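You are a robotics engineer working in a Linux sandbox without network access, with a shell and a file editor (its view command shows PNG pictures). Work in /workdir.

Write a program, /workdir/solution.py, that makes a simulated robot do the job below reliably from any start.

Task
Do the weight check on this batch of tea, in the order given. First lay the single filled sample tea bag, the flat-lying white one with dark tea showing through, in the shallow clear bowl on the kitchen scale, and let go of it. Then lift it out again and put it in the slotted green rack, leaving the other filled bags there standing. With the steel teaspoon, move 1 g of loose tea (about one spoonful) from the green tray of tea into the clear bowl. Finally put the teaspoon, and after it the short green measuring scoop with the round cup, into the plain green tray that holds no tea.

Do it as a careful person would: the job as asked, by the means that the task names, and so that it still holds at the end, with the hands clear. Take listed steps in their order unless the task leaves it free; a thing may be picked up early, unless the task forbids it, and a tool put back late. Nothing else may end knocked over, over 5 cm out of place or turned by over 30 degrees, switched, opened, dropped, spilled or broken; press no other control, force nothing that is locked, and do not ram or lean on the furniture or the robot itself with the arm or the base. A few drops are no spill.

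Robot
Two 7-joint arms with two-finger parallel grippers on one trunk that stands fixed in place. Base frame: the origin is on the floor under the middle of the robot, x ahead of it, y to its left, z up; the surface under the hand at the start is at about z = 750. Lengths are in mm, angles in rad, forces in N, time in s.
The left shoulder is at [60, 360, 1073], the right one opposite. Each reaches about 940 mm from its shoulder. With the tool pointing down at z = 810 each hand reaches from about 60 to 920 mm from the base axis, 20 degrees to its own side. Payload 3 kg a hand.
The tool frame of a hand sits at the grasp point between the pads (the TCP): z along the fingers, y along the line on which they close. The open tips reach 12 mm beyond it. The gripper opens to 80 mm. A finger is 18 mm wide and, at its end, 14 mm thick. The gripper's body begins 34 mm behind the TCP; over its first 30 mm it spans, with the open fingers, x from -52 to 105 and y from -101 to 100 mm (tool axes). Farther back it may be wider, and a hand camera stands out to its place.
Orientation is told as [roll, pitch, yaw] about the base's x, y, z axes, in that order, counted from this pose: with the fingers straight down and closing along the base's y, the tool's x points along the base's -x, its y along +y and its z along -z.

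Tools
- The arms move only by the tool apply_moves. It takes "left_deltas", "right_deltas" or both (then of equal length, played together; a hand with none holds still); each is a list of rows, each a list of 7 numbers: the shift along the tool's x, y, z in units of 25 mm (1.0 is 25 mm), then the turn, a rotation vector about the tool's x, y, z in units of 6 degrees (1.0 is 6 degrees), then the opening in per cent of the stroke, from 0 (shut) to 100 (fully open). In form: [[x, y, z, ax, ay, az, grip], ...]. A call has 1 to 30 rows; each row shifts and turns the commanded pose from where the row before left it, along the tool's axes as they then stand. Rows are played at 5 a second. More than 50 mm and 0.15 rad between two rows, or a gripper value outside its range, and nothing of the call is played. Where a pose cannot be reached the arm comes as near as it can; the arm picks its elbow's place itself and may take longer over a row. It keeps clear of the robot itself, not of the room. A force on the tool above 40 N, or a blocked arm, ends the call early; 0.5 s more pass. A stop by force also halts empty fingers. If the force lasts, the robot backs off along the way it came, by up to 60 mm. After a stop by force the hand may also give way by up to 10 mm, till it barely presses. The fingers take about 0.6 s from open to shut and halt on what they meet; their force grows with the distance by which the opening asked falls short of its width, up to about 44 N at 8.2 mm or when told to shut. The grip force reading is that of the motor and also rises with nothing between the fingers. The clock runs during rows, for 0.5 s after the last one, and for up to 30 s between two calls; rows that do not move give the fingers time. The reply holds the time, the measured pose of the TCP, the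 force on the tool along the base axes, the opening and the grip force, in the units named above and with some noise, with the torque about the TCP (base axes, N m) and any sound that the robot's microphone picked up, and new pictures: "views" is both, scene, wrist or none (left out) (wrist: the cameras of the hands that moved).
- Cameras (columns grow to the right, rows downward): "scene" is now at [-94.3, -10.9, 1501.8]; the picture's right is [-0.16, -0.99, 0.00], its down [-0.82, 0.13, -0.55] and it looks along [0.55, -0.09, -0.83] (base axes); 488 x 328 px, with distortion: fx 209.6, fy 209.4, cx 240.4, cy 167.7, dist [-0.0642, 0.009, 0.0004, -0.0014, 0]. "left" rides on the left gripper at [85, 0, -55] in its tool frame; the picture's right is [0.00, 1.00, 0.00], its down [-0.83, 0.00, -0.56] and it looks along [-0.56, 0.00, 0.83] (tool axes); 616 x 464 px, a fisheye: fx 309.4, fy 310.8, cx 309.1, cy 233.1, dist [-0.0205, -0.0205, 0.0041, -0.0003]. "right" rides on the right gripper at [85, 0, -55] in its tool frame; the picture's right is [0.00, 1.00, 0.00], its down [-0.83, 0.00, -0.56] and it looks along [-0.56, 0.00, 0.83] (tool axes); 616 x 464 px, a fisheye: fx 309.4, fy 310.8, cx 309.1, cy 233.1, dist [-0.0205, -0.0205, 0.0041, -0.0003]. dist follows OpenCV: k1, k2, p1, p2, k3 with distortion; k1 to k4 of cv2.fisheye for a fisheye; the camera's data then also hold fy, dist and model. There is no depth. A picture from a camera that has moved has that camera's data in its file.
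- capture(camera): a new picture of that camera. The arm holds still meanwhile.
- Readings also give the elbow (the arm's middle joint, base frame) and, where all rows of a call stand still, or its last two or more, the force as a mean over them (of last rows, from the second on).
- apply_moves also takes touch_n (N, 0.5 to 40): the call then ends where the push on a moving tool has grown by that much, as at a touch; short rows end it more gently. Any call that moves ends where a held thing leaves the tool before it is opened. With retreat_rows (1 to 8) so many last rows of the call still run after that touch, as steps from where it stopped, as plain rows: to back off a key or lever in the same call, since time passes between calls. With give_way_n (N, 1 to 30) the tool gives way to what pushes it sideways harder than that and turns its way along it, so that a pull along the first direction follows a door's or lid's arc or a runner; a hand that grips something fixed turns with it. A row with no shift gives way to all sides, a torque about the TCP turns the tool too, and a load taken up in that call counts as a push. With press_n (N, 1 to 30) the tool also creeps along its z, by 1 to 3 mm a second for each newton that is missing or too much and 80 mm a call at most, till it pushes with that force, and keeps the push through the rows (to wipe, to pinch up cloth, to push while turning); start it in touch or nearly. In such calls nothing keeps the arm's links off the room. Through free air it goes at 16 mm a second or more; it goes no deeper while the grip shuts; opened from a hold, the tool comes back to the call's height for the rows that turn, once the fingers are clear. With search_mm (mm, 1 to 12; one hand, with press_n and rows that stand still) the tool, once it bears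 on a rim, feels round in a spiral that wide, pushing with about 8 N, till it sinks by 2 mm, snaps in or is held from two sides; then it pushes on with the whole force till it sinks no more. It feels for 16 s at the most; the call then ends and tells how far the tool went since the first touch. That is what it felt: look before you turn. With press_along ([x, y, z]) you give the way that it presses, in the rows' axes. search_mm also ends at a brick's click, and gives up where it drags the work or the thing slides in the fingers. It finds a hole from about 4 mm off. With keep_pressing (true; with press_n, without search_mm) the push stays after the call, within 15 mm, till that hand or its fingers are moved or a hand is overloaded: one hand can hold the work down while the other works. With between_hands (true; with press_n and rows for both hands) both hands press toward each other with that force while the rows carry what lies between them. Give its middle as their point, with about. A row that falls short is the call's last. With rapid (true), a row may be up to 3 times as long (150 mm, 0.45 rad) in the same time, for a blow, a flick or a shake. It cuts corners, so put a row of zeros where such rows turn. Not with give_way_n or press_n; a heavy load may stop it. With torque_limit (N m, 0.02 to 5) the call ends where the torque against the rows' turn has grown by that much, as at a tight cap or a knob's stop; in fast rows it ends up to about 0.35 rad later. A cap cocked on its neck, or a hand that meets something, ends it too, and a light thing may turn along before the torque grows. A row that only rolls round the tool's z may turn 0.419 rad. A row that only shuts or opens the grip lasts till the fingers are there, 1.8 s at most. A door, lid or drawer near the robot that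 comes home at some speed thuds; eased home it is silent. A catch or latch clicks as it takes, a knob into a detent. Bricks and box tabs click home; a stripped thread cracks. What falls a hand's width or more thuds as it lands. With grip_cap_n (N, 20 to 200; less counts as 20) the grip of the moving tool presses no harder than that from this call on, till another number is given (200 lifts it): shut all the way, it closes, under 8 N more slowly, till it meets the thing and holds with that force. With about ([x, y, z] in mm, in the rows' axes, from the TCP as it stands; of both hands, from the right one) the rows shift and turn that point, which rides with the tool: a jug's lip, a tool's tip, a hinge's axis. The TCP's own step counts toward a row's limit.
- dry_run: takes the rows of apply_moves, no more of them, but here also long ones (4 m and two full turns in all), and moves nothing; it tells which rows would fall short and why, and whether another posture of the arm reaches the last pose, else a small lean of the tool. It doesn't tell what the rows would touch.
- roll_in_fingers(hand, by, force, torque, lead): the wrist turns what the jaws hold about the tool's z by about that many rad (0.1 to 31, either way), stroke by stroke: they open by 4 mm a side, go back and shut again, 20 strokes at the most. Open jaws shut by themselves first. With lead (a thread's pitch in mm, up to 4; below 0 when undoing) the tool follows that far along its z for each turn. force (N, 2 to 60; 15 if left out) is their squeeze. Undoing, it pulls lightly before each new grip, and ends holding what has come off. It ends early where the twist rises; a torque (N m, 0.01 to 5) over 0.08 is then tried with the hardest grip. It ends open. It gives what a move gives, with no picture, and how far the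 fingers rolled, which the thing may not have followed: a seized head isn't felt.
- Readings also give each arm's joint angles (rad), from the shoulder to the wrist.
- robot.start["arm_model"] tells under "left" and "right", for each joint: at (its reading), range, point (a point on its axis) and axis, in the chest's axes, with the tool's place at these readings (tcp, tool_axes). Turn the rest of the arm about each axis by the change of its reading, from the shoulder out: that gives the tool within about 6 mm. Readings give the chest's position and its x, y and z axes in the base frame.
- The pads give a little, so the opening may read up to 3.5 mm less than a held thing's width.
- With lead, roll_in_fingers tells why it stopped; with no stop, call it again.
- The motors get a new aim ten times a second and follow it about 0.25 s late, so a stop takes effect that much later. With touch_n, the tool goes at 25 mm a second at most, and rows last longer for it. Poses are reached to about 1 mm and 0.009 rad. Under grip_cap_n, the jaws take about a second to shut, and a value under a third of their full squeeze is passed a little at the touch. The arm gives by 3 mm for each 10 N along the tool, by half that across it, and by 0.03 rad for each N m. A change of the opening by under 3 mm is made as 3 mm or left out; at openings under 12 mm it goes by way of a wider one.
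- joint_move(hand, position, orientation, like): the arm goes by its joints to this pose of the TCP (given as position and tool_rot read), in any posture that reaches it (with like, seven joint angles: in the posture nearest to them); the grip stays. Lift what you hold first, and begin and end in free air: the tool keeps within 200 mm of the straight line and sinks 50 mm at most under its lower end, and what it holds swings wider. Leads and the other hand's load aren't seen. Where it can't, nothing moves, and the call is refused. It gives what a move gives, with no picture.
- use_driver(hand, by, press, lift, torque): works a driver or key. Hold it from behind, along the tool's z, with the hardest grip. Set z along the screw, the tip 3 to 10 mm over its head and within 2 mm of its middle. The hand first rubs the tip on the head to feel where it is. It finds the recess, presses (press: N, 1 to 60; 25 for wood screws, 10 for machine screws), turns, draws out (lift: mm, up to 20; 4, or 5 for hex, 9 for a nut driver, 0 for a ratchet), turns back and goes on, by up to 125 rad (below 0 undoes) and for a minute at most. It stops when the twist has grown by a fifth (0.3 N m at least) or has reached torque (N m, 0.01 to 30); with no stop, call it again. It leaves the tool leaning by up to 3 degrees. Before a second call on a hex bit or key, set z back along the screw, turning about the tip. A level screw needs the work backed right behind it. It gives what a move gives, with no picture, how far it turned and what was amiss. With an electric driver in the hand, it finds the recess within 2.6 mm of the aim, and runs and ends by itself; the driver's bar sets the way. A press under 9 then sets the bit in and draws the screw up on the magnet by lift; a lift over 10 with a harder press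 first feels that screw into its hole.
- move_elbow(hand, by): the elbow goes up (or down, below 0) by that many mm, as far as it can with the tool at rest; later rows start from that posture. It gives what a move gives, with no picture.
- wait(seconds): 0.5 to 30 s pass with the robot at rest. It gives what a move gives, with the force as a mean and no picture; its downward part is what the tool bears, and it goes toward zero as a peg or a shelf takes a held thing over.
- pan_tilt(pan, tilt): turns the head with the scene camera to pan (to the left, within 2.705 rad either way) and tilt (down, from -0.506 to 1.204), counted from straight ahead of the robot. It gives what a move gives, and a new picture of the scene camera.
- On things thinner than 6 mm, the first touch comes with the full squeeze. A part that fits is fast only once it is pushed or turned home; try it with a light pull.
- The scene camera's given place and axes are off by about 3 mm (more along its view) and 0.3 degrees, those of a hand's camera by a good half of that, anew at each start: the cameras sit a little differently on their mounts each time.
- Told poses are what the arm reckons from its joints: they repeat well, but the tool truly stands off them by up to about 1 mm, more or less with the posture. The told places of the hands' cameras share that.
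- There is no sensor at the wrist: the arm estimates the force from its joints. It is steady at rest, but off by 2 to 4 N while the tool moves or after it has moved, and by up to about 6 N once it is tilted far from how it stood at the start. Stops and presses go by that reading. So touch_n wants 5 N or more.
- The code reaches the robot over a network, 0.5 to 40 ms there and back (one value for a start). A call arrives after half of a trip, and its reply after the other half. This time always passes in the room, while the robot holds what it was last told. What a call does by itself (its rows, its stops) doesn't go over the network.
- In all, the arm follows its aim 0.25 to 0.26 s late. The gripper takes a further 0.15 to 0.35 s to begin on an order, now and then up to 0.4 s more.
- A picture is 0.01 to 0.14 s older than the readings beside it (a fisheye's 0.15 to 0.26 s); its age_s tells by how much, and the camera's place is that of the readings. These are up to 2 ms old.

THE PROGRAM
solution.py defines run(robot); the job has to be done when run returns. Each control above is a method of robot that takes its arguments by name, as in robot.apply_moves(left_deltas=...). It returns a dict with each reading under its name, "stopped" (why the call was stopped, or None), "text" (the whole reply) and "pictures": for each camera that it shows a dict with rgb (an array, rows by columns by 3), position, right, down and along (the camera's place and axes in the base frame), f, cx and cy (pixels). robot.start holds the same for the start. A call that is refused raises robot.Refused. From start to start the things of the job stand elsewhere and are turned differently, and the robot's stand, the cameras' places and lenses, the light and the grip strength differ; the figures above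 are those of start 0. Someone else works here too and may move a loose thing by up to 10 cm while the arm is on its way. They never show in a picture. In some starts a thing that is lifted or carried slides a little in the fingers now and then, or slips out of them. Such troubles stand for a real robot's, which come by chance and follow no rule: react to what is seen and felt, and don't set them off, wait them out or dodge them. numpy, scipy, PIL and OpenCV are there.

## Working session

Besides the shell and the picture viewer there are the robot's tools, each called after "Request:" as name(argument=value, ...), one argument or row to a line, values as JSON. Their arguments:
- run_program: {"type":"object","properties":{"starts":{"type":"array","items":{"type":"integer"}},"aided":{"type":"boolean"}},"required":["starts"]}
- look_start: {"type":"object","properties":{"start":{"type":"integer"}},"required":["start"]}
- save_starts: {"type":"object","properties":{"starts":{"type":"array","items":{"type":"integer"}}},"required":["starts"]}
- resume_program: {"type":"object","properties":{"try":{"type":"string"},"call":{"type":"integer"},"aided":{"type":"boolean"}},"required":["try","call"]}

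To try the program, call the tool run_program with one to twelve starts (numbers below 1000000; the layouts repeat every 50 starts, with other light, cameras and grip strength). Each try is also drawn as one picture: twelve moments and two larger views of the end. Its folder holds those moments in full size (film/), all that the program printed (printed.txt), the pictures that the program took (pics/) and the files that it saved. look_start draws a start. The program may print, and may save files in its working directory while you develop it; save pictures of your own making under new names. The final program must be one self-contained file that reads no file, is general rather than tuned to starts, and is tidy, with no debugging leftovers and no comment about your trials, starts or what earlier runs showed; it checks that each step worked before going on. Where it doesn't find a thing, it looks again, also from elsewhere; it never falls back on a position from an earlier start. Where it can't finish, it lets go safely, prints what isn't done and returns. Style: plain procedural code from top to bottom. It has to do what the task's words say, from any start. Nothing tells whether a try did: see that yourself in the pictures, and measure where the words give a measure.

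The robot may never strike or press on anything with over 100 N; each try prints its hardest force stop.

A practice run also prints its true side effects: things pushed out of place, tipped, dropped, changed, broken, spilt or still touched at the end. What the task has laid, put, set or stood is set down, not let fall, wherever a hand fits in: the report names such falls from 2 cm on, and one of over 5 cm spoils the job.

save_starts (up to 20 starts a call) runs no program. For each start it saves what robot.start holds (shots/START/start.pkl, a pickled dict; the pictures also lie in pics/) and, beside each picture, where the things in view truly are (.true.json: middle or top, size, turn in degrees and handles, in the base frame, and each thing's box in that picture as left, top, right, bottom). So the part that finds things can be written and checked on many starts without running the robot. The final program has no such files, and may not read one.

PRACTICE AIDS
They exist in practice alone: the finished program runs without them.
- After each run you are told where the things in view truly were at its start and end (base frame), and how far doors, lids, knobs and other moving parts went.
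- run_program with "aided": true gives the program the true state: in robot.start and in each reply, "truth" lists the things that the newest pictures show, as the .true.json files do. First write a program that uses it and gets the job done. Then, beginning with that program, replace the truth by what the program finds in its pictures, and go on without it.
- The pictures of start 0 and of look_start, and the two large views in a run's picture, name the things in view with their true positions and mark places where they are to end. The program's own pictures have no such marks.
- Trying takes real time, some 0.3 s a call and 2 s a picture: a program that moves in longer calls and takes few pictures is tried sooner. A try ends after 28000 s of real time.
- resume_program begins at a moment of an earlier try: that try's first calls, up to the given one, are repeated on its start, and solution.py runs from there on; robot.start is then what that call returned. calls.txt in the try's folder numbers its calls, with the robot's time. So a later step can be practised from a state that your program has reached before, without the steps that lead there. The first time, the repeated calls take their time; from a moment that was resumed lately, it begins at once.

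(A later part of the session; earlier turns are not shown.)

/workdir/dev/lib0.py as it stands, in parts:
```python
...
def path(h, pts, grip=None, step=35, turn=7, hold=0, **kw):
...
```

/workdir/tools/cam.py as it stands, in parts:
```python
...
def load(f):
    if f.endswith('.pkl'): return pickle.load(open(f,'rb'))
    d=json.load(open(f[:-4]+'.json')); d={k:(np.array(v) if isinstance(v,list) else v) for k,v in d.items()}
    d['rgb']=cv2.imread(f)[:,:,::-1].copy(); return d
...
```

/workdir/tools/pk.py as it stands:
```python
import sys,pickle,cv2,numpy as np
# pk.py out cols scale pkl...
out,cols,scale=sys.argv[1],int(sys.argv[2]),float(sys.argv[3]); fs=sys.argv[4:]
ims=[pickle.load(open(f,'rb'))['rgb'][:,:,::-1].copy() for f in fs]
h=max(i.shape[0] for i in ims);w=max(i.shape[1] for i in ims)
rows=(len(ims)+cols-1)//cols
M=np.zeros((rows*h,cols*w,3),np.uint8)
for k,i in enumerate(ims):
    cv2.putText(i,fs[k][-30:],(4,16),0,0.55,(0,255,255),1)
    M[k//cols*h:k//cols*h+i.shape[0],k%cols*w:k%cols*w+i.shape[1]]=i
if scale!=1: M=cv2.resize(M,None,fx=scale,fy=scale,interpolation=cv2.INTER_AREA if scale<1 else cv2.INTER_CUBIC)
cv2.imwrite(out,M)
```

View /workdir/view/a.png

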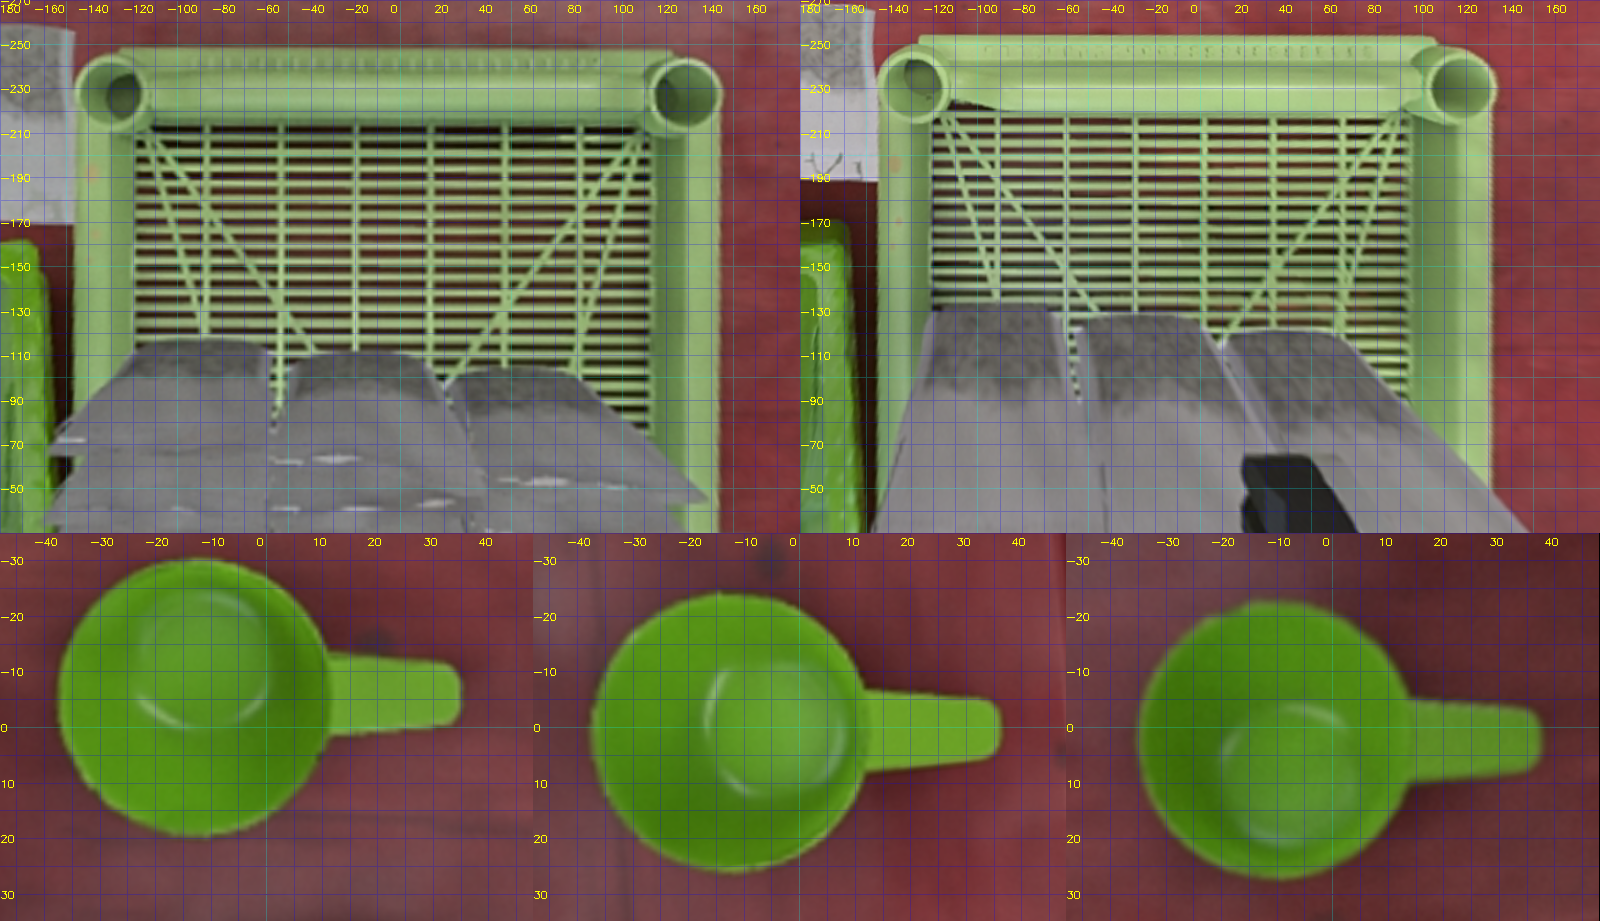

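```bash
cd /workdir && mkdir -p src && cat > src/a_head.py <<'EOF'
"""Weight check of a batch of tea, done with the right arm and its hand camera.

Lengths are in mm and angles in degrees. The pose of a thing is [x, y, z of what it stands on, yaw].
The pose of a hand is a pair: the place of its TCP and the matrix of its axes, in the base frame.
"""
import itertools

import cv2
import numpy as np
from scipy.optimize import minimize
from scipy.spatial.transform import Rotation

TABLE = 750.0
DOWN = np.diag([-1.0, 1.0, -1.0])
UP = np.array([0.0, 0.0, 1.0])


class GiveUp(Exception):
    """A step cannot be finished."""


# ---------------------------------------------------------------- geometry

def turn(yaw=0.0, pitch=0.0, roll=0.0):
    return Rotation.from_euler('ZYX', [yaw, pitch, roll], degrees=True).as_matrix()


def axes(yaw=0.0, lean=0.0, roll=0.0):
    """Axes of a hand that points down. A positive lean raises its camera."""
    return turn(yaw, lean, roll) @ DOWN


def wrap(angle, period=360.0):
    return (angle + period / 2) % period - period / 2


def ramp(value, low, high):
    return np.clip((value - low) / (high - low), 0.0, 1.0)


def placed(pose, points):
    """Points given in a thing's own axes, in the base frame."""
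    return np.asarray(points, float) @ turn(pose[3]).T + pose[:3]


def lattice(xs, ys, zs):
    return np.stack(np.meshgrid(xs, ys, zs, indexing='ij'), axis=-1).reshape(-1, 3).astype(float)


def oblong(length, width, z):
    return np.array([[length, -width, 2 * z], [length, width, 2 * z], [-length, width, 2 * z],
                     [-length, -width, 2 * z], [length, -width, 2 * z]]) / 2


def arc(radius, z, first=0.0, last=360.0):
    angles = np.radians(np.linspace(first, last, 37))
    return np.column_stack([radius * np.cos(angles), radius * np.sin(angles), np.full(37, z)])


def mirrored(half):
    """Closed outline from its left half, which is listed from the front end to the back end."""
    half = np.array(half, float)
    return np.vstack([half, half[::-1] * [1, -1, 1], half[:1]])


def trace(outline, spacing):
    """Evenly spaced points on a counter-clockwise outline, and its outward normals there."""
    along = np.concatenate([[0], np.cumsum(np.linalg.norm(np.diff(outline, axis=0), axis=1))])
    marks = np.linspace(0, along[-1], int(along[-1] / spacing) + 1)
    ends = np.column_stack([np.interp(marks, along, outline[:, k]) for k in range(3)])
    normals = np.cross(np.diff(ends, axis=0), UP)
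    return (ends[1:] + ends[:-1]) / 2, normals / np.linalg.norm(normals, axis=1, keepdims=True)


def edge(colour, outline, spacing, inside, outside, weight=1.0):
    """Part of a shape: the colour is there just inside the outline, and is not there just outside it."""
    points, normals = trace(outline, spacing)
    inner = np.vstack([points - depth * normals for depth in inside])
    outer = np.vstack([points + depth * normals for depth in outside])
    weights = np.concatenate([np.full(len(inner), 0.5 / len(inner)), np.full(len(outer), -0.5 / len(outer))])
    return colour, np.vstack([inner, outer]), weight * weights


def fill(colour, points, weight):
    """Part of a shape: the colour is there at all these points."""
    return colour, points, np.full(len(points), weight / len(points))


# ---------------------------------------------------------------- what the things look like

SPOON_OUTLINE = mirrored([[69.5, 1.5, 6], [68, 4.2, 6], [64, 7.8, 7], [58, 11, 8], [51, 13.4, 9], [44, 14.3, 10],
                          [37, 13.2, 11], [31, 10.3, 12], [27, 6.5, 12.5], [24, 2.7, 13], [10, 2.1, 12.5],
                          [-15, 3, 8], [-45, 4, 3], [-66, 4.2, 2], [-70, 2.5, 2]])
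SCOOP_OUTLINE = np.vstack([[[49, -4.5, 25], [49, 4.5, 25]], arc(25.2, 25, 17, 343), [[49, -4.5, 25]]])
RACK_FRONT = np.array([[40, 151, 41], [-75, 151, 43], [-85, 125, 45], [-85, -125, 45], [-75, -151, 43], [40, -151, 41]])
TRAY_RIM = oblong(289, 155, 60)
TRAY_INSIDE = lattice(np.arange(-100, 101, 10), np.arange(-36, 37, 12), [30])

# For each kind of thing: its parts, and the angle after which it looks the same again.
SHAPES = {
    'tea tray': ([edge('green', TRAY_RIM, 6, (2, 6), (2, 6), 0.7), fill('dark', TRAY_INSIDE, 0.3)], 180),
    'plain tray': ([edge('green', TRAY_RIM, 6, (2, 6), (2, 6), 0.7), fill('greenish', TRAY_INSIDE, 0.3)], 180),
    'rack': ([edge('pale', RACK_FRONT, 4, (2, 6, 10), (2, 6, 10))], 360),
    'basket': ([edge('pink', oblong(312, 136, 73), 6, (2, 5), (2, 6))], 180),
    'bowl': ([edge('white', arc(79.5, 70), 4, (2, 6, 12), (2, 6), 0.8),
              fill('white', lattice(np.arange(-45, 46, 15), np.arange(-45, 46, 15), [45]), 0.2)], 1),
    'bag': ([edge('grey', oblong(100, 72, 6), 4, (3, 8, 16), (3, 8))], 180),
    'spoon': ([edge('steel', SPOON_OUTLINE, 2, (1.2, 2.2), (1.5, 4, 7), 0.85),
               fill('steel', lattice(np.arange(34, 61, 4), [-6, -2, 2, 6], [8]), 0.15)], 360),
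    'scoop': ([edge('green', SCOOP_OUTLINE, 2, (1.5, 4), (1.5, 4, 8), 0.8),
               fill('green', lattice(np.arange(28, 47, 3), [-2, 2], [25]), 0.2)], 360),
}
EOF
cat > src/b_vision.py <<'EOF'


# ---------------------------------------------------------------- seeing

def project(picture, points):
    """Columns and rows at which a hand's fisheye camera shows these points."""
    seen = (points - picture['position']) @ np.array([picture['right'], picture['down'], picture['along']]).T
    radius = np.hypot(seen[..., 0], seen[..., 1]) + 1e-9
    angle = np.minimum(np.arctan2(radius, seen[..., 2]), 1.5)
    scale = angle * np.polyval([*picture['dist'][3::-1], 1.0], angle ** 2) / radius
    return picture['f'] * scale * seen[..., 0] + picture['cx'], picture['fy'] * scale * seen[..., 1] + picture['cy']


def sample(picture, image, points):
    """Values of an image from this picture at points of the base frame."""
    columns, rows = (np.atleast_2d(values).astype(np.float32) for values in project(picture, points))
    values = cv2.remap(image, columns, rows, cv2.INTER_LINEAR)
    return values if points.ndim == 3 else values[0]


def colour_maps(picture, opening):
    """For each colour a map that is +1 where it shows, -1 where it doesn't, and 0 where the hand hides the view."""
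    rgb = cv2.GaussianBlur(picture['rgb'].astype(np.float32), (0, 0), 0.6) + 4
    red, blue = np.log(rgb[..., 0] / rgb[..., 1]), np.log(rgb[..., 2] / rgb[..., 1])
    light = rgb.max(axis=2)
    neutral = ramp(np.abs(red), 0.25, 0.1) * ramp(np.abs(blue), 0.3, 0.15)
    maps = {
        'red': ramp(red, 0.15, 0.35) * ramp(blue, 0.2, 0.1) * ramp(blue, -0.4, -0.25),
        'pink': ramp(red, 0.12, 0.3) * ramp(blue, 0.06, 0.16),
        'green': ramp(red, -0.03, -0.17) * ramp(blue, -0.45, -0.65) * ramp(light, 45, 70),
        'greenish': ramp(red, 0.0, -0.1) * ramp(light, 55, 85),
        'pale': ramp(red, 0.05, -0.08) * ramp(blue, -0.12, -0.25) * ramp(blue, -0.8, -0.6),
        'white': neutral * ramp(light, 95, 135),
        'grey': neutral * ramp(light, 65, 95),
        'steel': ramp(red, 0.42, 0.2) * (0.6 + 0.4 * ramp(light, 70, 110)) * ramp(red, -0.3, -0.15),
        'dark': ramp(light, 105, 70),
    }
    rows, columns = np.indices(light.shape)
    across, down = (columns - picture['cx']) / picture['f'], (rows - picture['cy']) / picture['fy']
    fingers = (down > 0.24) & (np.abs(across) > np.arctan(opening / 220) - 0.04)
    free = (np.hypot(across, down) < 1.05) & (down < 0.5) & ~fingers
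    return {name: ((2 * image - 1) * free).astype(np.float32) for name, image in maps.items()}


def likeness(picture, kind, pose):
    """How well the picture shows this kind of thing at this pose: 1 at the best, 0 for a blank."""
    return sum(weights @ sample(picture, picture['maps'][colour], placed(pose, points))
               for colour, points, weights in SHAPES[kind][0])


def sharpen(picture, kind, pose):
    """The best pose close to a rough one, and its likeness."""
    def shifted(step):
        return pose + [step[0], step[1], 0, step[2] * (SHAPES[kind][1] > 1)]
    best = minimize(lambda step: -likeness(picture, kind, shifted(step)), np.zeros(3), method='Nelder-Mead',
                    options={'initial_simplex': np.vstack([np.zeros(3), np.diag([2.5, 2.5, 2.0])]) - 0.5,
                             'xatol': 0.1, 'fatol': 1e-4})
    return shifted(best.x), -best.fun


def search(picture, kind, middle, reach, z=TABLE, allowed=None):
    """Best pose of a thing that stands at height z within reach of the middle, and its likeness."""
    cell = 2.5
    parts, period = SHAPES[kind]
    border = int(max(np.linalg.norm(points[:, :2], axis=1).max() for _, points, _ in parts) / cell) + 2
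    steps = cell * np.arange(-int(reach / cell) - border, int(reach / cell) + border + 1)
    floor = lattice(middle[0] + steps, middle[1] + steps, [z]).reshape(len(steps), len(steps), 3)
    plans = [cv2.GaussianBlur(sample(picture, picture['maps'][colour], floor + UP * points[:, 2].mean()), (0, 0), 0.6)
             for colour, points, _ in parts]
    floor = floor[border:-border, border:-border]
    wanted = allowed(floor) if allowed else True
    found = []
    for yaw in range(0, period, 4):
        total = 0
        for plan, (_, points, weights) in zip(plans, parts):
            kernel = np.zeros((2 * border + 1, 2 * border + 1), np.float32)
            cells = np.rint(points @ turn(yaw).T / cell).astype(int) + border
            np.add.at(kernel, (cells[:, 0], cells[:, 1]), weights)
            total = total + cv2.filter2D(plan, -1, kernel)[border:-border, border:-border]
        total = np.where(wanted, total, -1)
        at = np.unravel_index(np.argmax(total), total.shape)
        found.append((total[at], np.array([*floor[at], wrap(yaw, period) if period > 1 else 0])))
    found.sort(key=lambda entry: -entry[0])
    return max((sharpen(picture, kind, pose) for _, pose in found[:4]), key=lambda entry: entry[1])
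EOF
cat > tools/vt.py <<'EOF'
import sys,time,pickle,glob,numpy as np
exec(open('src/a_head.py').read()+open('src/b_vision.py').read())
np.set_printoptions(precision=1,suppress=True,linewidth=200)
NAME={'tea tray':'tea tray','plain tray':'bright green tray','rack':'slotted rack','basket':'pink basket','bowl':'weighing bowl','bag':'sample tea bag','spoon':'teaspoon','scoop':'measuring scoop'}
def truepose(tr,k):
    for t in tr or []:
        if t['name']==NAME[k]:
            c=np.array([*t['centre'][:2],750,t.get('yaw',0)],float)
            if k in('tea tray','plain tray','rack','basket','bag','bowl'): c[3]+=90
            if k=='rack': c[0]-=163
            if k=='scoop': c[:3]=placed(c,[-11.7,0,0])
            return c
def ld(f):
    p=pickle.load(open(f,'rb')); h='left' if 'surveyL' in f else 'right'
    p['maps']=colour_maps(p,p['last'][h+'_opening']); return p
if __name__=='__main__':
  for s in sys.argv[1].split(','):
    d=glob.glob(f'runs/0[01][09]_start{s}')[-1]
    P={f.split('_')[-1][:-4]:ld(f) for f in sorted(glob.glob(d+'/p*.pkl'))[:10]}
    for k in sys.argv[2].split(','):
        tp=[truepose(p['truth'],k) for p in P.values()]; tp=[t for t in tp if t is not None][0]
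        out=[]
        close={'tea tray':'tea','plain tray':'plain','basket':'bowl'}.get(k,k)
        for n in ('surveyL','surveyM','surveyR',close):
            if n not in P: continue
            p=P[n]; t0=time.time()
            pose,sc=search(p,k,p['position'][:2]+[100,0] if n!=close else tp,330 if n!=close else 130)
            e=pose-tp; e[3]=wrap(e[3],SHAPES[k][1])
            out.append('%s %.2f %s'%(n[-4:],sc,'(%.1f %.1f %.1f)'%tuple(e[[0,1,3]]) if np.hypot(*e[:2])<20 else 'far'))
        print(s,k.ljust(10),' | '.join(out),'%.1fs'%(time.time()-t0))
EOF
time python3 tools/vt.py 2,3,5 "tea tray,plain tray,rack,basket,bowl,bag,spoon,scoop"
```

```text
2 tea tray   veyL 0.30 far | veyM 0.38 (0.4 2.1 1.0) | veyR 0.35 far | tea 0.63 (2.1 4.0 0.7) 0.3s
2 plain tray veyL 0.28 far | veyM 0.46 (0.7 1.2 0.3) | veyR 0.22 far | lain 0.71 (1.2 2.2 -1.0) 0.3s
2 rack       veyL 0.89 (-3.5 -5.5 -0.3) | veyM 0.84 (3.1 -2.2 -0.4) | veyR 0.31 far | rack 0.95 (2.7 2.3 -0.0) 0.3s
2 basket     veyL 0.19 far | veyM 0.25 far | veyR 0.33 (-0.8 5.8 0.2) | bowl 0.20 far 0.2s
2 bowl       veyL 0.26 far | veyM 0.27 far | veyR 0.50 (-1.2 1.6 0.0) | bowl 0.88 (1.0 1.8 0.0) 0.0s
2 bag        veyL 0.96 (-3.0 -3.0 0.8) | veyM 0.95 (2.2 1.9 -1.5) | veyR 0.45 far | bag 0.97 (4.1 3.7 -0.2) 0.1s
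2 spoon      veyL 0.72 (-4.5 -3.0 0.8) | veyM 0.80 (2.2 1.9 0.0) | veyR 0.73 (0.6 2.2 -0.9) | poon 0.79 (1.5 1.4 0.2) 0.3s
2 scoop      veyL 0.47 far | veyM 0.61 far | veyR 1.00 (1.9 2.0 -0.4) | coop 1.00 (0.9 0.9 -0.2) 0.3s
3 tea tray   veyL 0.30 far | veyM 0.55 (-2.4 -2.3 -1.3) | veyR 0.32 (-3.2 -12.1 -1.0) | tea 0.57 (-3.0 -1.9 -0.2) 0.3s
3 plain tray veyL 0.49 far | veyM 0.69 (-3.3 -2.3 0.0) | veyR 0.38 far | lain 0.66 (-3.3 2.2 -0.3) 0.3s
3 rack       veyL 0.99 (-0.9 -0.5 -0.3) | veyM 0.89 (3.0 -5.5 -0.2) | veyR 0.31 far | rack 0.82 (-3.3 -3.3 -0.3) 0.3s
3 basket     veyL 0.19 far | veyM 0.22 far | veyR 0.52 (-4.0 0.7 -0.3) | bowl 0.25 far 0.2s
3 bowl       veyL 0.23 far | veyM 0.60 (-5.3 1.9 0.0) | veyR 0.80 (-6.5 -3.6 0.0) | bowl 0.84 (-4.0 -0.5 0.0) 0.0s
3 bag        veyL 0.99 (-5.3 -2.9 -1.0) | veyM 0.98 (-2.8 -1.6 -1.0) | veyR 0.41 far | bag 0.94 (-3.2 0.5 -0.9) 0.1s
3 spoon      veyL 0.55 (-6.8 -3.6 1.7) | veyM 0.77 (-2.1 -0.9 0.7) | veyR 0.59 (-2.1 -4.9 -0.4) | poon 0.83 (-3.5 -0.4 -0.5) 0.3s
3 scoop      veyL 0.52 far | veyM 0.57 far | veyR 0.98 (-3.5 -3.2 -0.2) | coop 1.00 (-5.4 -1.9 1.1) 0.2s
5 tea tray   veyL 0.30 far | veyM 0.36 far | veyR 0.35 far | tea 0.56 (2.6 -2.9 0.1) 0.3s
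5 plain tray veyL 0.25 far | veyM 0.51 (-1.3 -0.8 -0.3) | veyR 0.28 far | lain 0.64 (0.9 2.2 -0.2) 0.3s
5 rack       veyL 0.88 (-0.9 -5.5 -0.1) | veyM 0.93 (2.1 -5.4 -0.5) | veyR 0.31 far | rack 0.81 (1.7 2.6 -0.3) 0.3s
5 basket     veyL 0.19 far | veyM 0.19 far | veyR 0.37 (-1.8 3.0 -0.2) | bowl 0.26 far 0.2s
5 bowl       veyL 0.25 far | veyM 0.29 far | veyR 0.65 (-0.6 -1.2 0.0) | bowl 0.79 (-1.5 -1.8 0.0) 0.0s
5 bag        veyL 0.88 (-0.4 -5.1 -2.9) | veyM 0.95 (1.7 0.4 -0.8) | veyR 0.48 far | bag 0.94 (0.3 0.9 -0.5) 0.1s
5 spoon      veyL 0.44 far | veyM 0.87 (1.2 1.6 0.5) | veyR 0.81 (2.1 -0.8 -0.1) | poon 0.90 (1.4 0.6 -0.2) 0.3s
5 scoop      veyL 0.49 far | veyM 0.59 far | veyR 0.96 (2.7 0.3 -0.9) | coop 0.98 (-0.8 -0.9 -1.5) 0.3s
real	0m45.671s
user	0m45.442s
sys	0m0.352s
```

```bash
cd /workdir && cat > tools/maps.py <<'EOF'
import sys; sys.path.insert(0,'tools')
from vt import *
rows=[]
names=sys.argv[1].split(',')
for f in sys.argv[2:]:
    p=ld(f); r=[p['rgb'][:,:,::-1]]+[np.repeat(((p['maps'][n]+1)*127).astype(np.uint8)[...,None],3,2) for n in names]
    rows.append(np.hstack(r))
M=np.vstack(rows); cv2.imwrite('view/a.png',cv2.resize(M,None,fx=1800/M.shape[1],fy=1800/M.shape[1],interpolation=cv2.INTER_AREA))
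EOF
python3 tools/maps.py green,pink,dark,white runs/010_start3/p02*.pkl runs/010_start3/p07*.pkl runs/010_start5/p03*.pkl runs/010_start14/p06*.pkl
```

```text
(no output)
```

View /workdir/view/a.png

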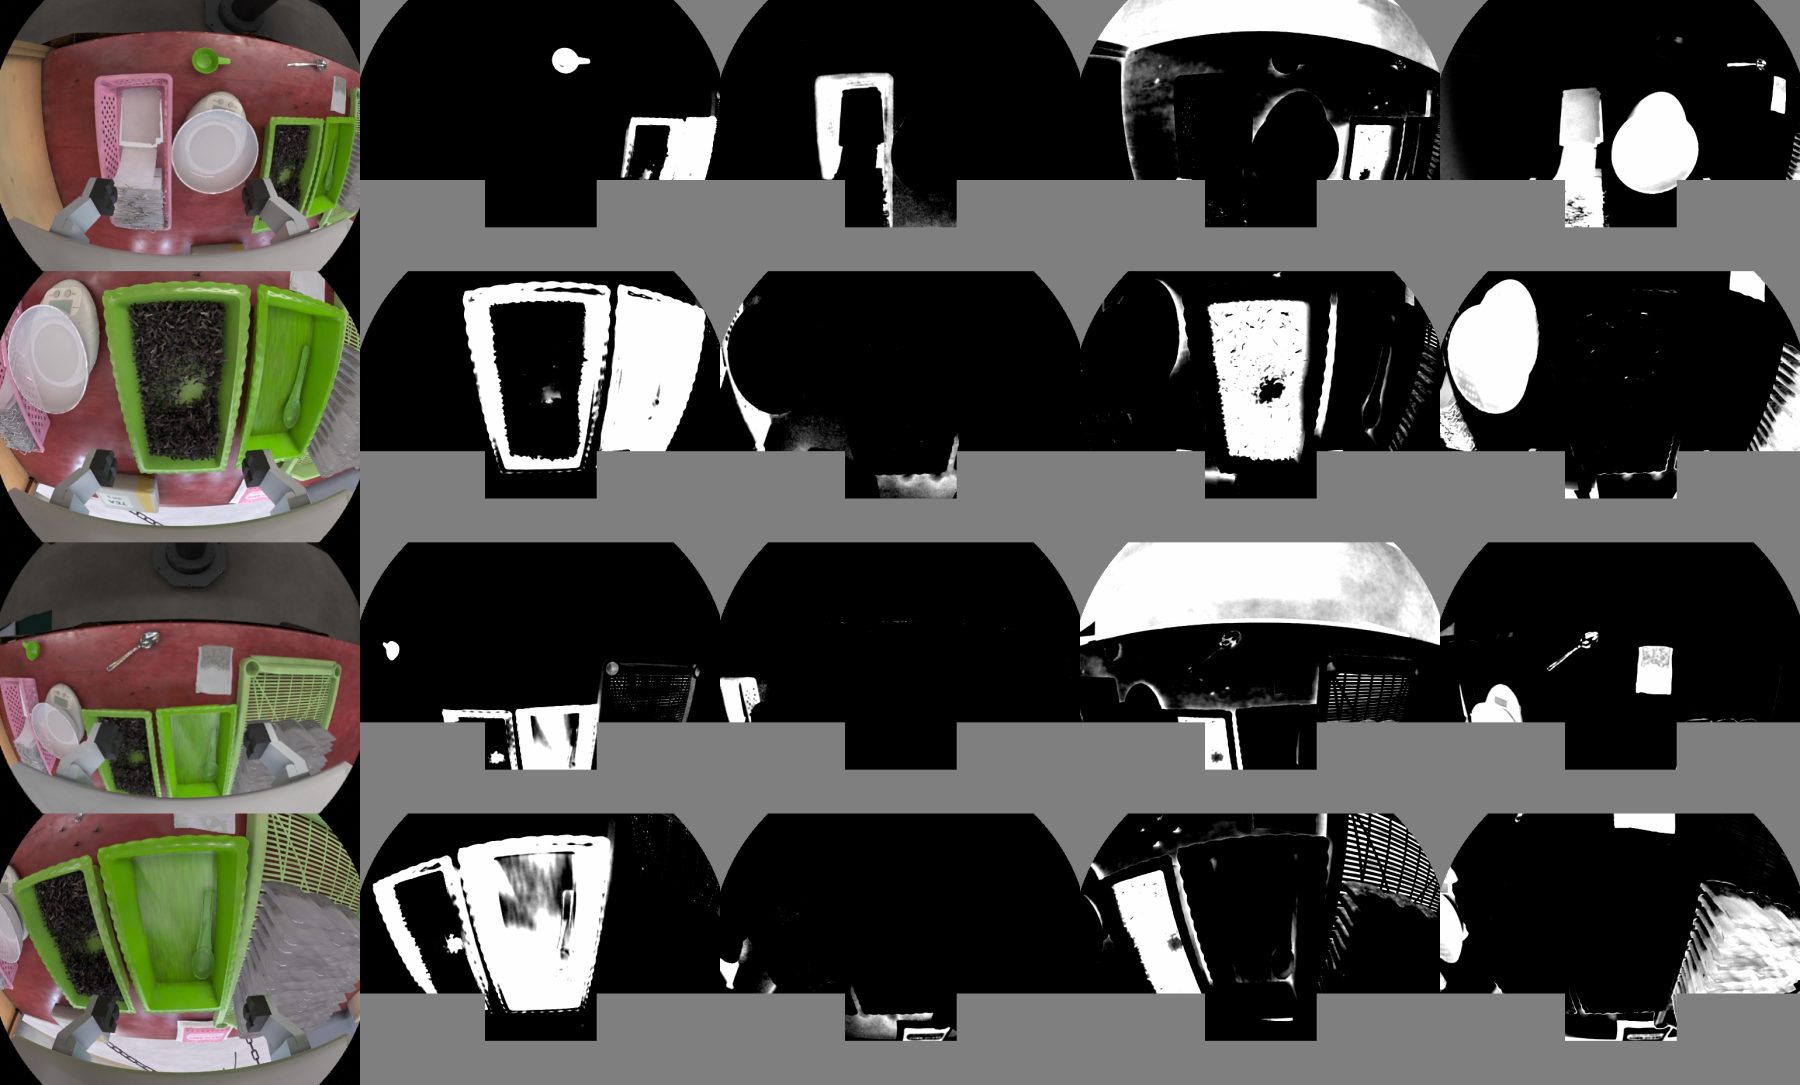

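```bash
cd /workdir && python3 - <<'EOF'
s=open('src/a_head.py').read()
s=s.replace("""TRAY_RIM = oblong(289, 155, 60)
TRAY_INSIDE = lattice(np.arange(-100, 101, 10), np.arange(-36, 37, 12), [30])
""","""TRAY = [edge('greenish', oblong(289, 155, 60), 6, (2, 6), (2, 5), 0.5),
        fill('green', trace(oblong(262, 128, 57), 8)[0], 0.25)]
TRAY_INSIDE = lattice(np.arange(-100, 101, 10), np.arange(-36, 37, 12), [30])
""")
s=s.replace("""([edge('green', TRAY_RIM, 6, (2, 6), (2, 6), 0.7), fill('dark', TRAY_INSIDE, 0.3)], 180)""","(TRAY + [fill('dark', TRAY_INSIDE, 0.25)], 180)")
s=s.replace("""([edge('green', TRAY_RIM, 6, (2, 6), (2, 6), 0.7), fill('greenish', TRAY_INSIDE, 0.3)], 180)""","(TRAY + [fill('greenish', TRAY_INSIDE, 0.25)], 180)")
s=s.replace("import itertools\n","import itertools\nfrom types import SimpleNamespace\n")
s=s.replace("""The pose of a hand is a pair: the place of its TCP and the matrix of its axes, in the base frame.""","""The pose of a hand is [x, y, z of its TCP, yaw, lean, roll].""")
s=s.replace('''class GiveUp(Exception):
    """A step cannot be finished."""
''','''class Mishap(Exception):
    """An attempt at a step went wrong."""
''')
s+='''

# ---------------------------------------------------------------- how much room the things and the hand take

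# Rounded boxes (middle x, half length, half width, corner radius, height). A box that is lower than the
# one before it is a hollow in that one.
TRAY_BOXES = [(0, 145, 78, 8, 60), (0, 131, 64, 8, 42), (0, 125, 58, 8, 22)]
BOXES = {
    'tea tray': TRAY_BOXES[:2],
    'plain tray': TRAY_BOXES + [(0, 119, 52, 8, 3)],
    'rack': [(162, 247, 151, 10, 47), (-66, 18, 120, 0, 64), (157, 205, 117, 0, 26), (232, 177, 130, 0, 126)],
    'basket': [(0, 156, 68, 8, 73), (63, 93, 50, 0, 95)],
    'bowl': [(0, 112, 112, 112, 32), (0, 80, 80, 80, 70), (0, 70, 70, 70, 58), (0, 60, 60, 60, 45),
             (0, 48, 48, 48, 35)],
    'bag': [(0, 50, 36, 0, 17)],
    'spoon': [(-22, 48, 5, 0, 12), (47, 23, 15, 12, 13)],
    'scoop': [(36, 13, 7, 0, 24), (0, 26, 26, 26, 25)],
}
HAND = np.vstack([lattice([-23, 0, 23], np.linspace(-101, 101, 27), [-34]),
                  lattice([-31, 31], np.linspace(-101, 101, 27), [-50, -75, -100]),
                  lattice([-52, -40], [-18, -6, 6, 18], [-46, -84]),
                  lattice([75, 88, 100, 113], [-19, -6, 6, 19], [-52, -85])])
SHOULDER = np.array([60.0, -360.0, 1073.0])


def ground(things, points, margin=0.0):
    """Height of the table, or of what stands on it, under these points; things count as wider by the margin."""
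    top = np.full(points.shape[:-1], TABLE)
    for kind, pose in things.items():
        local = (points - pose[:3]) @ turn(pose[3])
        relief, before = np.full(top.shape, -np.inf), 0
        for middle, length, width, radius, height in BOXES[kind]:
            x, y = np.abs(local[..., 0] - middle) - length + radius, np.abs(local[..., 1]) - width + radius
            outside = np.hypot(np.maximum(x, 0), np.maximum(y, 0)) + np.minimum(np.maximum(x, y), 0) - radius
            relief[outside < (margin if height > before else -margin)] = height
            before = height
        top = np.maximum(top, pose[2] + relief)
    return top


def without(things, *kinds):
    return {kind: pose for kind, pose in things.items() if kind not in kinds}


def carried(hand, points):
    """Points given in the tool's axes, in the base frame."""
    return np.asarray(points, float) @ axes(*hand[3:]).T + hand[:3]


def finger_points(opening):
    tips = lattice([-9, 0, 9], opening / 2 + np.array([0, 7, 14]), [12, -10])
    knuckles = lattice([-10, 10], [opening / 2 + 26], [-22])
    one = np.vstack([tips, knuckles])
    return np.vstack([one, one * [1, -1, 1]])


def headroom(things, points, margin):
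    """How far these points may sink before one of them meets something."""
    return np.min(points[..., 2] - ground(things, points, margin))


def fits(things, hand, opening):
    """Whether the hand has room at this pose, and the arm reaches it."""
    return (within_reach(hand) and headroom(things, carried(hand, HAND), 6) > 3
            and headroom(things, carried(hand, finger_points(opening)), 2) > -1)


def easy_yaw(hand):
    """The hand's yaw at which the wrist stands in the middle of its range."""
    return 45 + np.degrees(np.arctan2(hand[1] - SHOULDER[1], hand[0] - SHOULDER[0]))


def unwound(hand):
    """The same pose, with its yaw counted the way the wrist can get there."""
    hand = np.array(hand, float)
    hand[3] = easy_yaw(hand) + wrap(hand[3] - easy_yaw(hand))
    return hand


def within_reach(hand):
    wrist = (carried(hand, [0, 0, -207]) - SHOULDER) @ axes(*hand[3:])
    return np.hypot(np.hypot(wrist[0], wrist[1]) - 88, wrist[2]) < 706 and abs(hand[3] - easy_yaw(hand)) < 156
'''
open('src/a_head.py','w').write(s)
EOF
cat > src/c_motion.py <<'EOF'


# ---------------------------------------------------------------- moving

def hand_pose(job, side='right'):
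    roll, lean, yaw = np.degrees(job.reply[side + '_tool_rot'])
    hand = np.array([*job.reply[side + '_position'], yaw, lean, roll])
    return unwound(hand) if side == 'right' else hand


def raised(hand, by):
    return hand + [0, 0, by, 0, 0, 0]


def rows_along(start, goals, opening, step, twist):
    rows = []
    for goal in goals:
        change = np.asarray(goal, float) - start
        count = int(max(np.linalg.norm(change[:3]) / step, np.linalg.norm(change[3:]) / twist)) + 1
        poses = np.linspace(start, goal, count + 1)
        for before, after in zip(poses, poses[1:]):
            frame = axes(*before[3:])
            spin = Rotation.from_matrix(frame.T @ axes(*after[3:])).as_rotvec(degrees=True)
            rows.append([*((after - before)[:3] @ frame / 25), *(spin / 6), opening / 0.8])
        start = poses[-1]
    return [[float(value) for value in row] for row in rows]


def move(job, goals, opening=None, step=35, twist=7, rest=0, side='right', **options):
    """Move the hand through these poses and rest there for some rows. Returns why it stopped early, if it did."""
    if opening is not None:
        job.opening[side] = opening
    rows = rows_along(hand_pose(job, side), goals, job.opening[side], step, twist)
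    rows += [[0.0] * 6 + [job.opening[side] / 0.8]] * rest
    for first in range(0, len(rows), 30):
        job.reply = job.robot.apply_moves(**{side + '_deltas': rows[first:first + 30]}, **options)
        if job.reply['stopped']:
            return job.reply['stopped']
    return None


def move_freely(job, goals, side='right', **options):
    """A move that should meet nothing and arrive."""
    stopped = move(job, goals, side=side, **options)
    if stopped:
        raise Mishap(stopped)
    if goals and np.abs(hand_pose(job, side) - goals[-1]).max() > 8:
        raise Mishap('the hand did not get there')


def travel(job, goal, load=(), **options):
    """Go up, across and down to a pose, keeping the hand and the points of its load clear of everything."""
    start, goal = hand_pose(job), unwound(goal)
    body = np.vstack([HAND, finger_points(job.reply['right_opening']), *load])
    way = np.linspace(start, goal, 24)
    lacks = [22 - headroom(job.things, carried(hand, body), 12) for hand in way]
    if max(lacks) <= 0:
        return move_freely(job, [goal], **options)
    height = max(hand[2] + lack for hand, lack in zip(way, lacks))
    move_freely(job, [raised(start, max(height - start[2], 0)), raised(goal, max(height - goal[2], 0)), goal], **options)


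def look(job, side='right'):
    """A picture from a hand that has come to rest."""
    move(job, [], rest=1, side=side)
    picture = job.robot.capture(camera=side)['pictures'][side]
    picture['maps'] = colour_maps(picture, job.reply[side + '_opening'])
    return picture
EOF
cat > dev/dbg.py <<'EOF'


# ---- debugging wrapper (dev only)
import pickle, sys
np.set_printoptions(precision=1, suppress=True, linewidth=200)
DBG = SimpleNamespace(n=0, truth=None, job=None)
def look(job, side='right'):
    DBG.job = job
    move(job, [], rest=1, side=side)
    r = job.robot.capture(camera=side); picture = r['pictures'][side]
    DBG.n += 1; DBG.truth = r.get('truth')
    f = sys._getframe(1)
    d = dict(picture); d['truth'] = DBG.truth; d['last'] = {k: v for k, v in job.reply.items() if k not in ('pictures', 'truth')}; d['side'] = side
    d['things'] = dict(job.things); d['hand'] = hand_pose(job, side)
    pickle.dump(d, open(f'p{DBG.n:03d}_{f.f_code.co_name}.pkl', 'wb'))
    picture['maps'] = colour_maps(picture, job.reply[side + '_opening'])
    return picture
EOF
cat > dev/e10.py <<'EOF'
def run(robot):
    job = SimpleNamespace(robot=robot, reply=robot.start, opening={'left': 80, 'right': 80}, things={})
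    move(job, [[560, 230, 1030, 0, 20, 0]], side='left'); look(job, 'left')
    move(job, [[400, 480, 1080, 0, 0, 0]], side='left')
    for v in ([560, -380, 1030, 0, 20, 0], [720, -350, 1030, 0, 10, 0], [720, -30, 1030, 0, 8, 0], [560, -50, 1030, 0, 20, 0]):
        print(within_reach(np.array(v, float)), move(job, [v]), hand_pose(job) - v); look(job)
    for goal in ([500, -50, 800, 180, 20, 0], [500, -50, 800, 250, 20, 0], [500, -50, 800, -95, 20, 0], [900, 100, 800, 0, 0, 0]):
        rows = rows_along(hand_pose(job), [goal], 80, 400, 90)
        r = robot.dry_run(right_deltas=rows)
        print(within_reach(np.array(goal, float)), {k: v for k, v in r.items() if k in ('text', 'stopped') or k not in robot.start})
    print(move(job, [[880, 100, 1000, 0, 0, 0]]), hand_pose(job), job.reply['text'][:600])
    print(move(job, [[600, 0, 1000, 0, 0, 0]]), hand_pose(job))
    print(move(job, [[600, 0, 1000, 0, 0, 0]]), hand_pose(job))
EOF
cat src/a_head.py src/b_vision.py src/c_motion.py dev/dbg.py dev/e10.py > solution.py
```

```text
(no output)
```

Request:
run_program(
  starts=[2,3],
  aided=true,
)

```text
start 2: the program ran to its end; ended at 21 s after 23 calls; force stops 0; side effects: none; picture: runs/011_start2/film.png
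truly, at the start (base frame, mm): sample tea bag middle [590.0, 67.0, 757.0], turned -90.0 degrees; weighing bowl middle [729.0, -314.0, 801.0], turned -90.0 degrees; slotted rack middle [801.0, 265.0, 781.0], turned -90.0 degrees; teaspoon middle [551.0, -95.0, 757.0], turned 163.0 degrees; tea tray middle [802.0, -130.0, 780.0], turned -89.0 degrees; bright green tray middle [791.0, 36.0, 780.0], turned -87.0 degrees; measuring scoop middle [526.0, -337.0, 763.0], turned 128.0 degrees; tare button middle [639.0, -301.0, 772.0], slid to -0.0 (shut 0.0, open 2.0); power button middle [645.0, -281.0, 772.0], slid to -0.0 (shut 0.0, open 2.0); kitchen scale middle [706.0, -308.0, 766.0], turned -105.0 degrees; filled tea bag middle [703.0, 173.0, 825.0], turned -89.0 degrees; filled tea bag middle [723.0, 173.0, 825.0], turned -90.0 degrees; empty tea bag middle [766.0, -466.0, 797.0]; filled tea bag middle [710.0, 249.0, 825.0], turned -89.0 degrees; empty tea bag middle [676.0, -452.0, 756.0]; filled tea bag middle [740.0, 173.0, 824.0], turned -89.0 degrees
truly, at the end (base frame, mm): sample tea bag middle [590.0, 67.0, 757.0], turned -90.0 degrees; weighing bowl middle [729.0, -314.0, 801.0], turned -90.0 degrees; slotted rack middle [801.0, 265.0, 781.0], turned -90.0 degrees; teaspoon middle [551.0, -95.0, 757.0], turned 163.0 degrees; tea tray middle [802.0, -130.0, 780.0], turned -89.0 degrees; bright green tray middle [791.0, 36.0, 780.0], turned -87.0 degrees; measuring scoop middle [526.0, -337.0, 763.0], turned 128.0 degrees; filled tea bag middle [703.0, 173.0, 825.0], turned -89.0 degrees; filled tea bag middle [723.0, 173.0, 825.0], turned -90.0 degrees; filled tea bag middle [740.0, 173.0, 824.0], turned -89.0 degrees; filled tea bag middle [757.0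, 172.0, 826.0], turned -90.0 degrees; filled tea bag middle [778.0, 173.0, 825.0], turned -91.0 degrees; filled tea bag middle [795.0, 173.0, 825.0], turned -90.0 degrees; green spoon middle [800.0, 75.0, 762.0], turned 0.0 degrees; filled tea bag middle [710.0, 249.0, 825.0], turned -89.0 degrees; filled tea bag middle [817.0, 173.0, 824.0], turned -91.0 degrees
truly, parts that move: tare button slides from 0 (shut) to 2 (open) mm: -0 at the start, -0 to -0 on the way, -0 at the end; power button slides from 0 (shut) to 2 (open) mm: -0 at the start, -0 to -0 on the way, -0 at the end
True None [ 0.1  0.2  0.3  0.2 -0.   0.1]
True None [-0.1 -0.2  0.1 -0.4  0.3 -0.1]
True None [-1.3 -0.7  0.3  0.3 -0.3  0.1]
True None [ 0.   0.6 -0.4 -0.4 -0.2 -0.4]
True {'stopped': None, 'text': 'every row is in reach', 'every row is in reach': ''}
False {'stopped': None, 'text': 'every row is in reach', 'every row is in reach': ''}
False {'stopped': None, 'text': 'every row is in reach', 'every row is in reach': ''}
False {'stopped': None, 'text': 'right hand would fall short: row 2 (row 2: the arm is stretched; short by 218.0 mm and 0.175 rad; no clear posture reaches the last pose from here)', 'right hand would fall short': 'row 2 (row 2: the arm is stretched; short by 218.0 mm and 0.175 rad; no clear posture reaches the last pose from here)'}
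None [ 711.5   22.1 1014.9    0.1   10.5    0. ] t: 16.8
left_position: [400.0, 479.4, 1078.6]
left_tool_rot: [0.0, -0.004, -0.002]
left_force: [-0.3, 1.0, -0.2]
left_ft_torque: [-0.1, 0.01, -0.09]
left_opening: 79.9
left_finger_force: 0.1
left_joint angles: [-0.021, -0.621, -0.288, 2.621, -0.183, 1.126, -0.182]
left_elbow: [-60.0, 381.0, 1376.2]
right_position: [711.5, 22.1, 1014.9]
right_tool_rot: [0.0, 0.183, 0.002]
right_force: [3.3, 0.3, -0.3]
right_ft_torque: [0.04, 0.24, 0.2]
right_opening: 79.9
right_finger_force: 0.0
right_joint angles: [0.471, 1.059, 0.106, 0.531, 0.0, 1.714, 0.529]
right_elbow: [337.1, -209.1, 1156.1]
right hand o
None [600.1  -0.6 999.4  -0.1  -0.1  -0.1]
None [ 600.2    0.5 1001.8   -0.1   -0.1    0. ]

start 3: the program ran to its end; ended at 21 s after 23 calls; force stops 0; side effects: none; picture: runs/011_start3/film.png
truly, at the start (base frame, mm): sample tea bag middle [490.0, 67.0, 757.0], turned -90.0 degrees; weighing bowl middle [629.0, -314.0, 801.0], turned -90.0 degrees; slotted rack middle [701.0, 265.0, 781.0], turned -90.0 degrees; teaspoon middle [432.0, -69.0, 757.0], turned 101.0 degrees; tea tray middle [702.0, -130.0, 780.0], turned -88.0 degrees; bright green tray middle [691.0, 36.0, 780.0], turned -87.0 degrees; measuring scoop middle [461.0, -320.0, 763.0], turned 92.0 degrees; filled tea bag middle [603.0, 173.0, 825.0], turned -89.0 degrees; filled tea bag middle [623.0, 174.0, 825.0], turned -90.0 degrees; filled tea bag middle [640.0, 173.0, 824.0], turned -89.0 degrees; filled tea bag middle [657.0, 172.0, 826.0], turned -90.0 degrees; filled tea bag middle [610.0, 250.0, 825.0], turned -89.0 degrees; filled tea bag middle [678.0, 173.0, 825.0], turned -91.0 degrees; filled tea bag middle [627.0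, 249.0, 826.0], turned -91.0 degrees; filled tea bag middle [695.0, 173.0, 825.0], turned -90.0 degrees; filled tea bag middle [647.0, 249.0, 824.0], turned -89.0 degrees
truly, at the end (base frame, mm): sample tea bag middle [490.0, 67.0, 757.0], turned -90.0 degrees; weighing bowl middle [629.0, -314.0, 801.0], turned -90.0 degrees; slotted rack middle [701.0, 265.0, 781.0], turned -90.0 degrees; teaspoon middle [432.0, -69.0, 757.0], turned 101.0 degrees; tea tray middle [702.0, -130.0, 780.0], turned -88.0 degrees; bright green tray middle [691.0, 36.0, 780.0], turned -87.0 degrees; measuring scoop middle [461.0, -320.0, 763.0], turned 92.0 degrees; filled tea bag middle [603.0, 173.0, 825.0], turned -89.0 degrees; filled tea bag middle [623.0, 174.0, 825.0], turned -90.0 degrees; filled tea bag middle [640.0, 173.0, 824.0], turned -89.0 degrees; filled tea bag middle [657.0, 172.0, 826.0], turned -90.0 degrees; green spoon middle [700.0, 75.0, 762.0], turned 0.0 degrees; filled tea bag middle [678.0, 173.0, 825.0], turned -91.0 degrees; filled tea bag middle [695.0, 173.0, 825.0], turned -90.0 degrees; filled tea bag middle [717.0, 174.0, 824.0], turned -91.0 degrees; filled tea bag middle [734.0, 171.0, 827.0], turned -91.0 degrees
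truly, parts that move: tare button slides from 0 (shut) to 2 (open) mm: -0 at the start, -0 to -0 on the way, -0 at the end; power button slides from 0 (shut) to 2 (open) mm: -0 at the start, -0 to -0 on the way, -0 at the end
True None [ 0.1  0.1  1.1  0.1 -0.1 -0.1]
True None [-0.8 -0.2 -0.7  0.   0.4  0.3]
True None [ 0.1 -1.2  0.3 -0.3  0.1 -0.3]
True None [ 0.8 -0.3 -0.5  0.2 -0.3  0.1]
True {'stopped': None, 'text': 'every row is in reach', 'every row is in reach': ''}
False {'stopped': None, 'text': 'every row is in reach', 'every row is in reach': ''}
False {'stopped': None, 'text': 'every row is in reach', 'every row is in reach': ''}
False {'stopped': None, 'text': 'right hand would fall short: row 2 (row 2: the arm is stretched; short by 218.0 mm and 0.175 rad; no clear posture reaches the last pose from here)', 'right hand would fall short': 'row 2 (row 2: the arm is stretched; short by 218.0 mm and 0.175 rad; no clear posture reaches the last pose from here)'}
None [ 711.5   21.2 1015.6    0.1   10.1    0.1] t: 18.8
left_position: [400.3, 480.0, 1079.5]
left_tool_rot: [-0.004, 0.0, 0.005]
left_force: [-0.5, -1.4, -0.3]
left_ft_torque: [0.24, -0.06, 0.07]
left_opening: 80.1
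left_finger_force: 0.1
left_joint angles: [-0.01, -0.621, -0.3, 2.615, -0.187, 1.134, -0.173]
left_elbow: [-59.9, 383.0, 1375.9]
right_position: [711.5, 21.2, 1015.6]
right_tool_rot: [0.002, 0.176, 0.002]
right_force: [-0.5, 0.5, 1.9]
right_ft_torque: [0.07, -0.14, 0.0]
right_opening: 80.1
right_finger_force: 0.1
right_joint angles: [0.457, 1.011, 0.131, 0.618, -0.021, 1.669, 0.534]
right_elbow: [334.9, -213.0, 1171.0]
right han
None [ 599.9   -0.7 1000.     0.     0.1   -0.1]
None [ 600.2   -0.3 1000.5    0.     0.2   -0.1]
```

```bash
cd /workdir && sed -i "s/h='left' if 'surveyL' in f else 'right'/h=p.get('side') or ('left' if 'surveyL' in f else 'right')/" tools/vt.py && cat > tools/vt2.py <<'EOF'
import sys; sys.path.insert(0,'tools')
from vt import *
for d in sys.argv[2:]:
    P=[ld(f) for f in sorted(glob.glob(d+'/p0*.pkl'))[:5]]
    for k in (SHAPES if sys.argv[1]=='all' else sys.argv[1].split(',')):
        tp=[truepose(p['truth'],k) for p in P]; tp=[t for t in tp if t is not None][0]; out=[]
        for p in P:
            pose,sc=search(p,k,p['position'][:2]+[40,0],280)
            e=pose-tp; e[3]=wrap(e[3],SHAPES[k][1])
            out.append(('%.2f %s'%(sc,'(%.1f %.1f %.1f)'%tuple(e[[0,1,3]]) if np.hypot(*e[:2])<20 else 'far')).ljust(22))
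        print(d[-2:],k.ljust(10),'|'.join(out))
EOF
python3 tools/vt2.py all runs/011_start2 runs/011_start3; python3 tools/pk.py view/a.png 5 0.55 runs/011_start[23]/p0*.pkl
```

```text
t2 tea tray   0.28 far              |0.18 far              |0.58 (2.5 -2.2 0.1)   |0.78 (2.0 1.4 0.7)    |0.32 (-3.5 3.0 1.6)   
t2 plain tray 0.29 far              |0.21 far              |0.36 far              |0.78 (1.6 1.9 0.2)    |0.38 (-3.7 1.4 0.4)   
t2 rack       0.88 (-1.5 -5.8 -0.1) |0.31 far              |0.36 far              |0.82 (7.7 -1.0 -0.4)  |0.84 (0.7 -5.4 -0.4)  
t2 basket     0.19 far              |0.29 (-4.4 6.1 0.6)   |0.54 (2.4 5.4 -0.1)   |0.15 far              |0.19 far              
t2 bowl       0.21 far              |0.39 (-2.6 0.7 0.0)   |0.85 (1.5 1.6 0.0)    |0.75 (1.7 4.1 0.0)    |0.23 far              
t2 bag        0.96 (-0.5 -3.3 0.1)  |0.45 far              |0.46 far              |0.94 (1.6 2.4 -1.4)   |0.95 (0.8 2.3 -1.7)   
t2 spoon      0.45 far              |0.75 (0.9 1.5 -0.8)   |0.64 (1.7 1.8 -1.4)   |0.47 (3.1 1.3 0.3)    |0.83 (1.3 2.2 0.2)    
t2 scoop      0.46 far              |0.99 (1.8 1.4 -0.3)   |0.52 far              |0.54 far              |0.50 far              
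t3 tea tray   0.21 far              |0.33 (-3.9 -12.2 -1.4)|0.71 (-6.1 -6.8 -0.8) |0.80 (-6.3 -0.8 -1.0) |0.61 (-3.8 -1.8 -1.0) 
t3 plain tray 0.53 far              |0.25 far              |0.40 far              |0.75 (-6.5 -0.3 0.2)  |0.61 (-4.1 -2.1 0.1)  
t3 rack       0.99 (0.3 0.1 -0.1)   |0.31 far              |0.64 far              |0.52 far              |0.88 (1.7 -6.4 -0.3)  
t3 basket     0.19 far              |0.50 (-4.1 0.6 -0.3)  |0.50 (-4.3 2.2 -0.7)  |0.28 far              |0.19 far              
t3 bowl       0.17 far              |0.76 (-5.8 -2.7 0.0)  |0.93 (-3.5 -1.7 0.0)  |0.73 (-3.2 3.5 0.0)   |0.54 (-6.5 1.4 0.0)   
t3 bag        0.99 (-4.0 -1.5 -0.8) |0.41 far              |0.45 far              |0.43 far              |0.97 (-4.0 -1.5 -1.2) 
t3 spoon      0.47 far              |0.42 far              |0.45 far              |0.48 far              |0.78 (-2.6 -1.0 0.2)  
t3 scoop      0.52 far              |0.99 (-3.4 -2.8 0.4)  |0.51 far              |0.58 far              |0.58 far              
```

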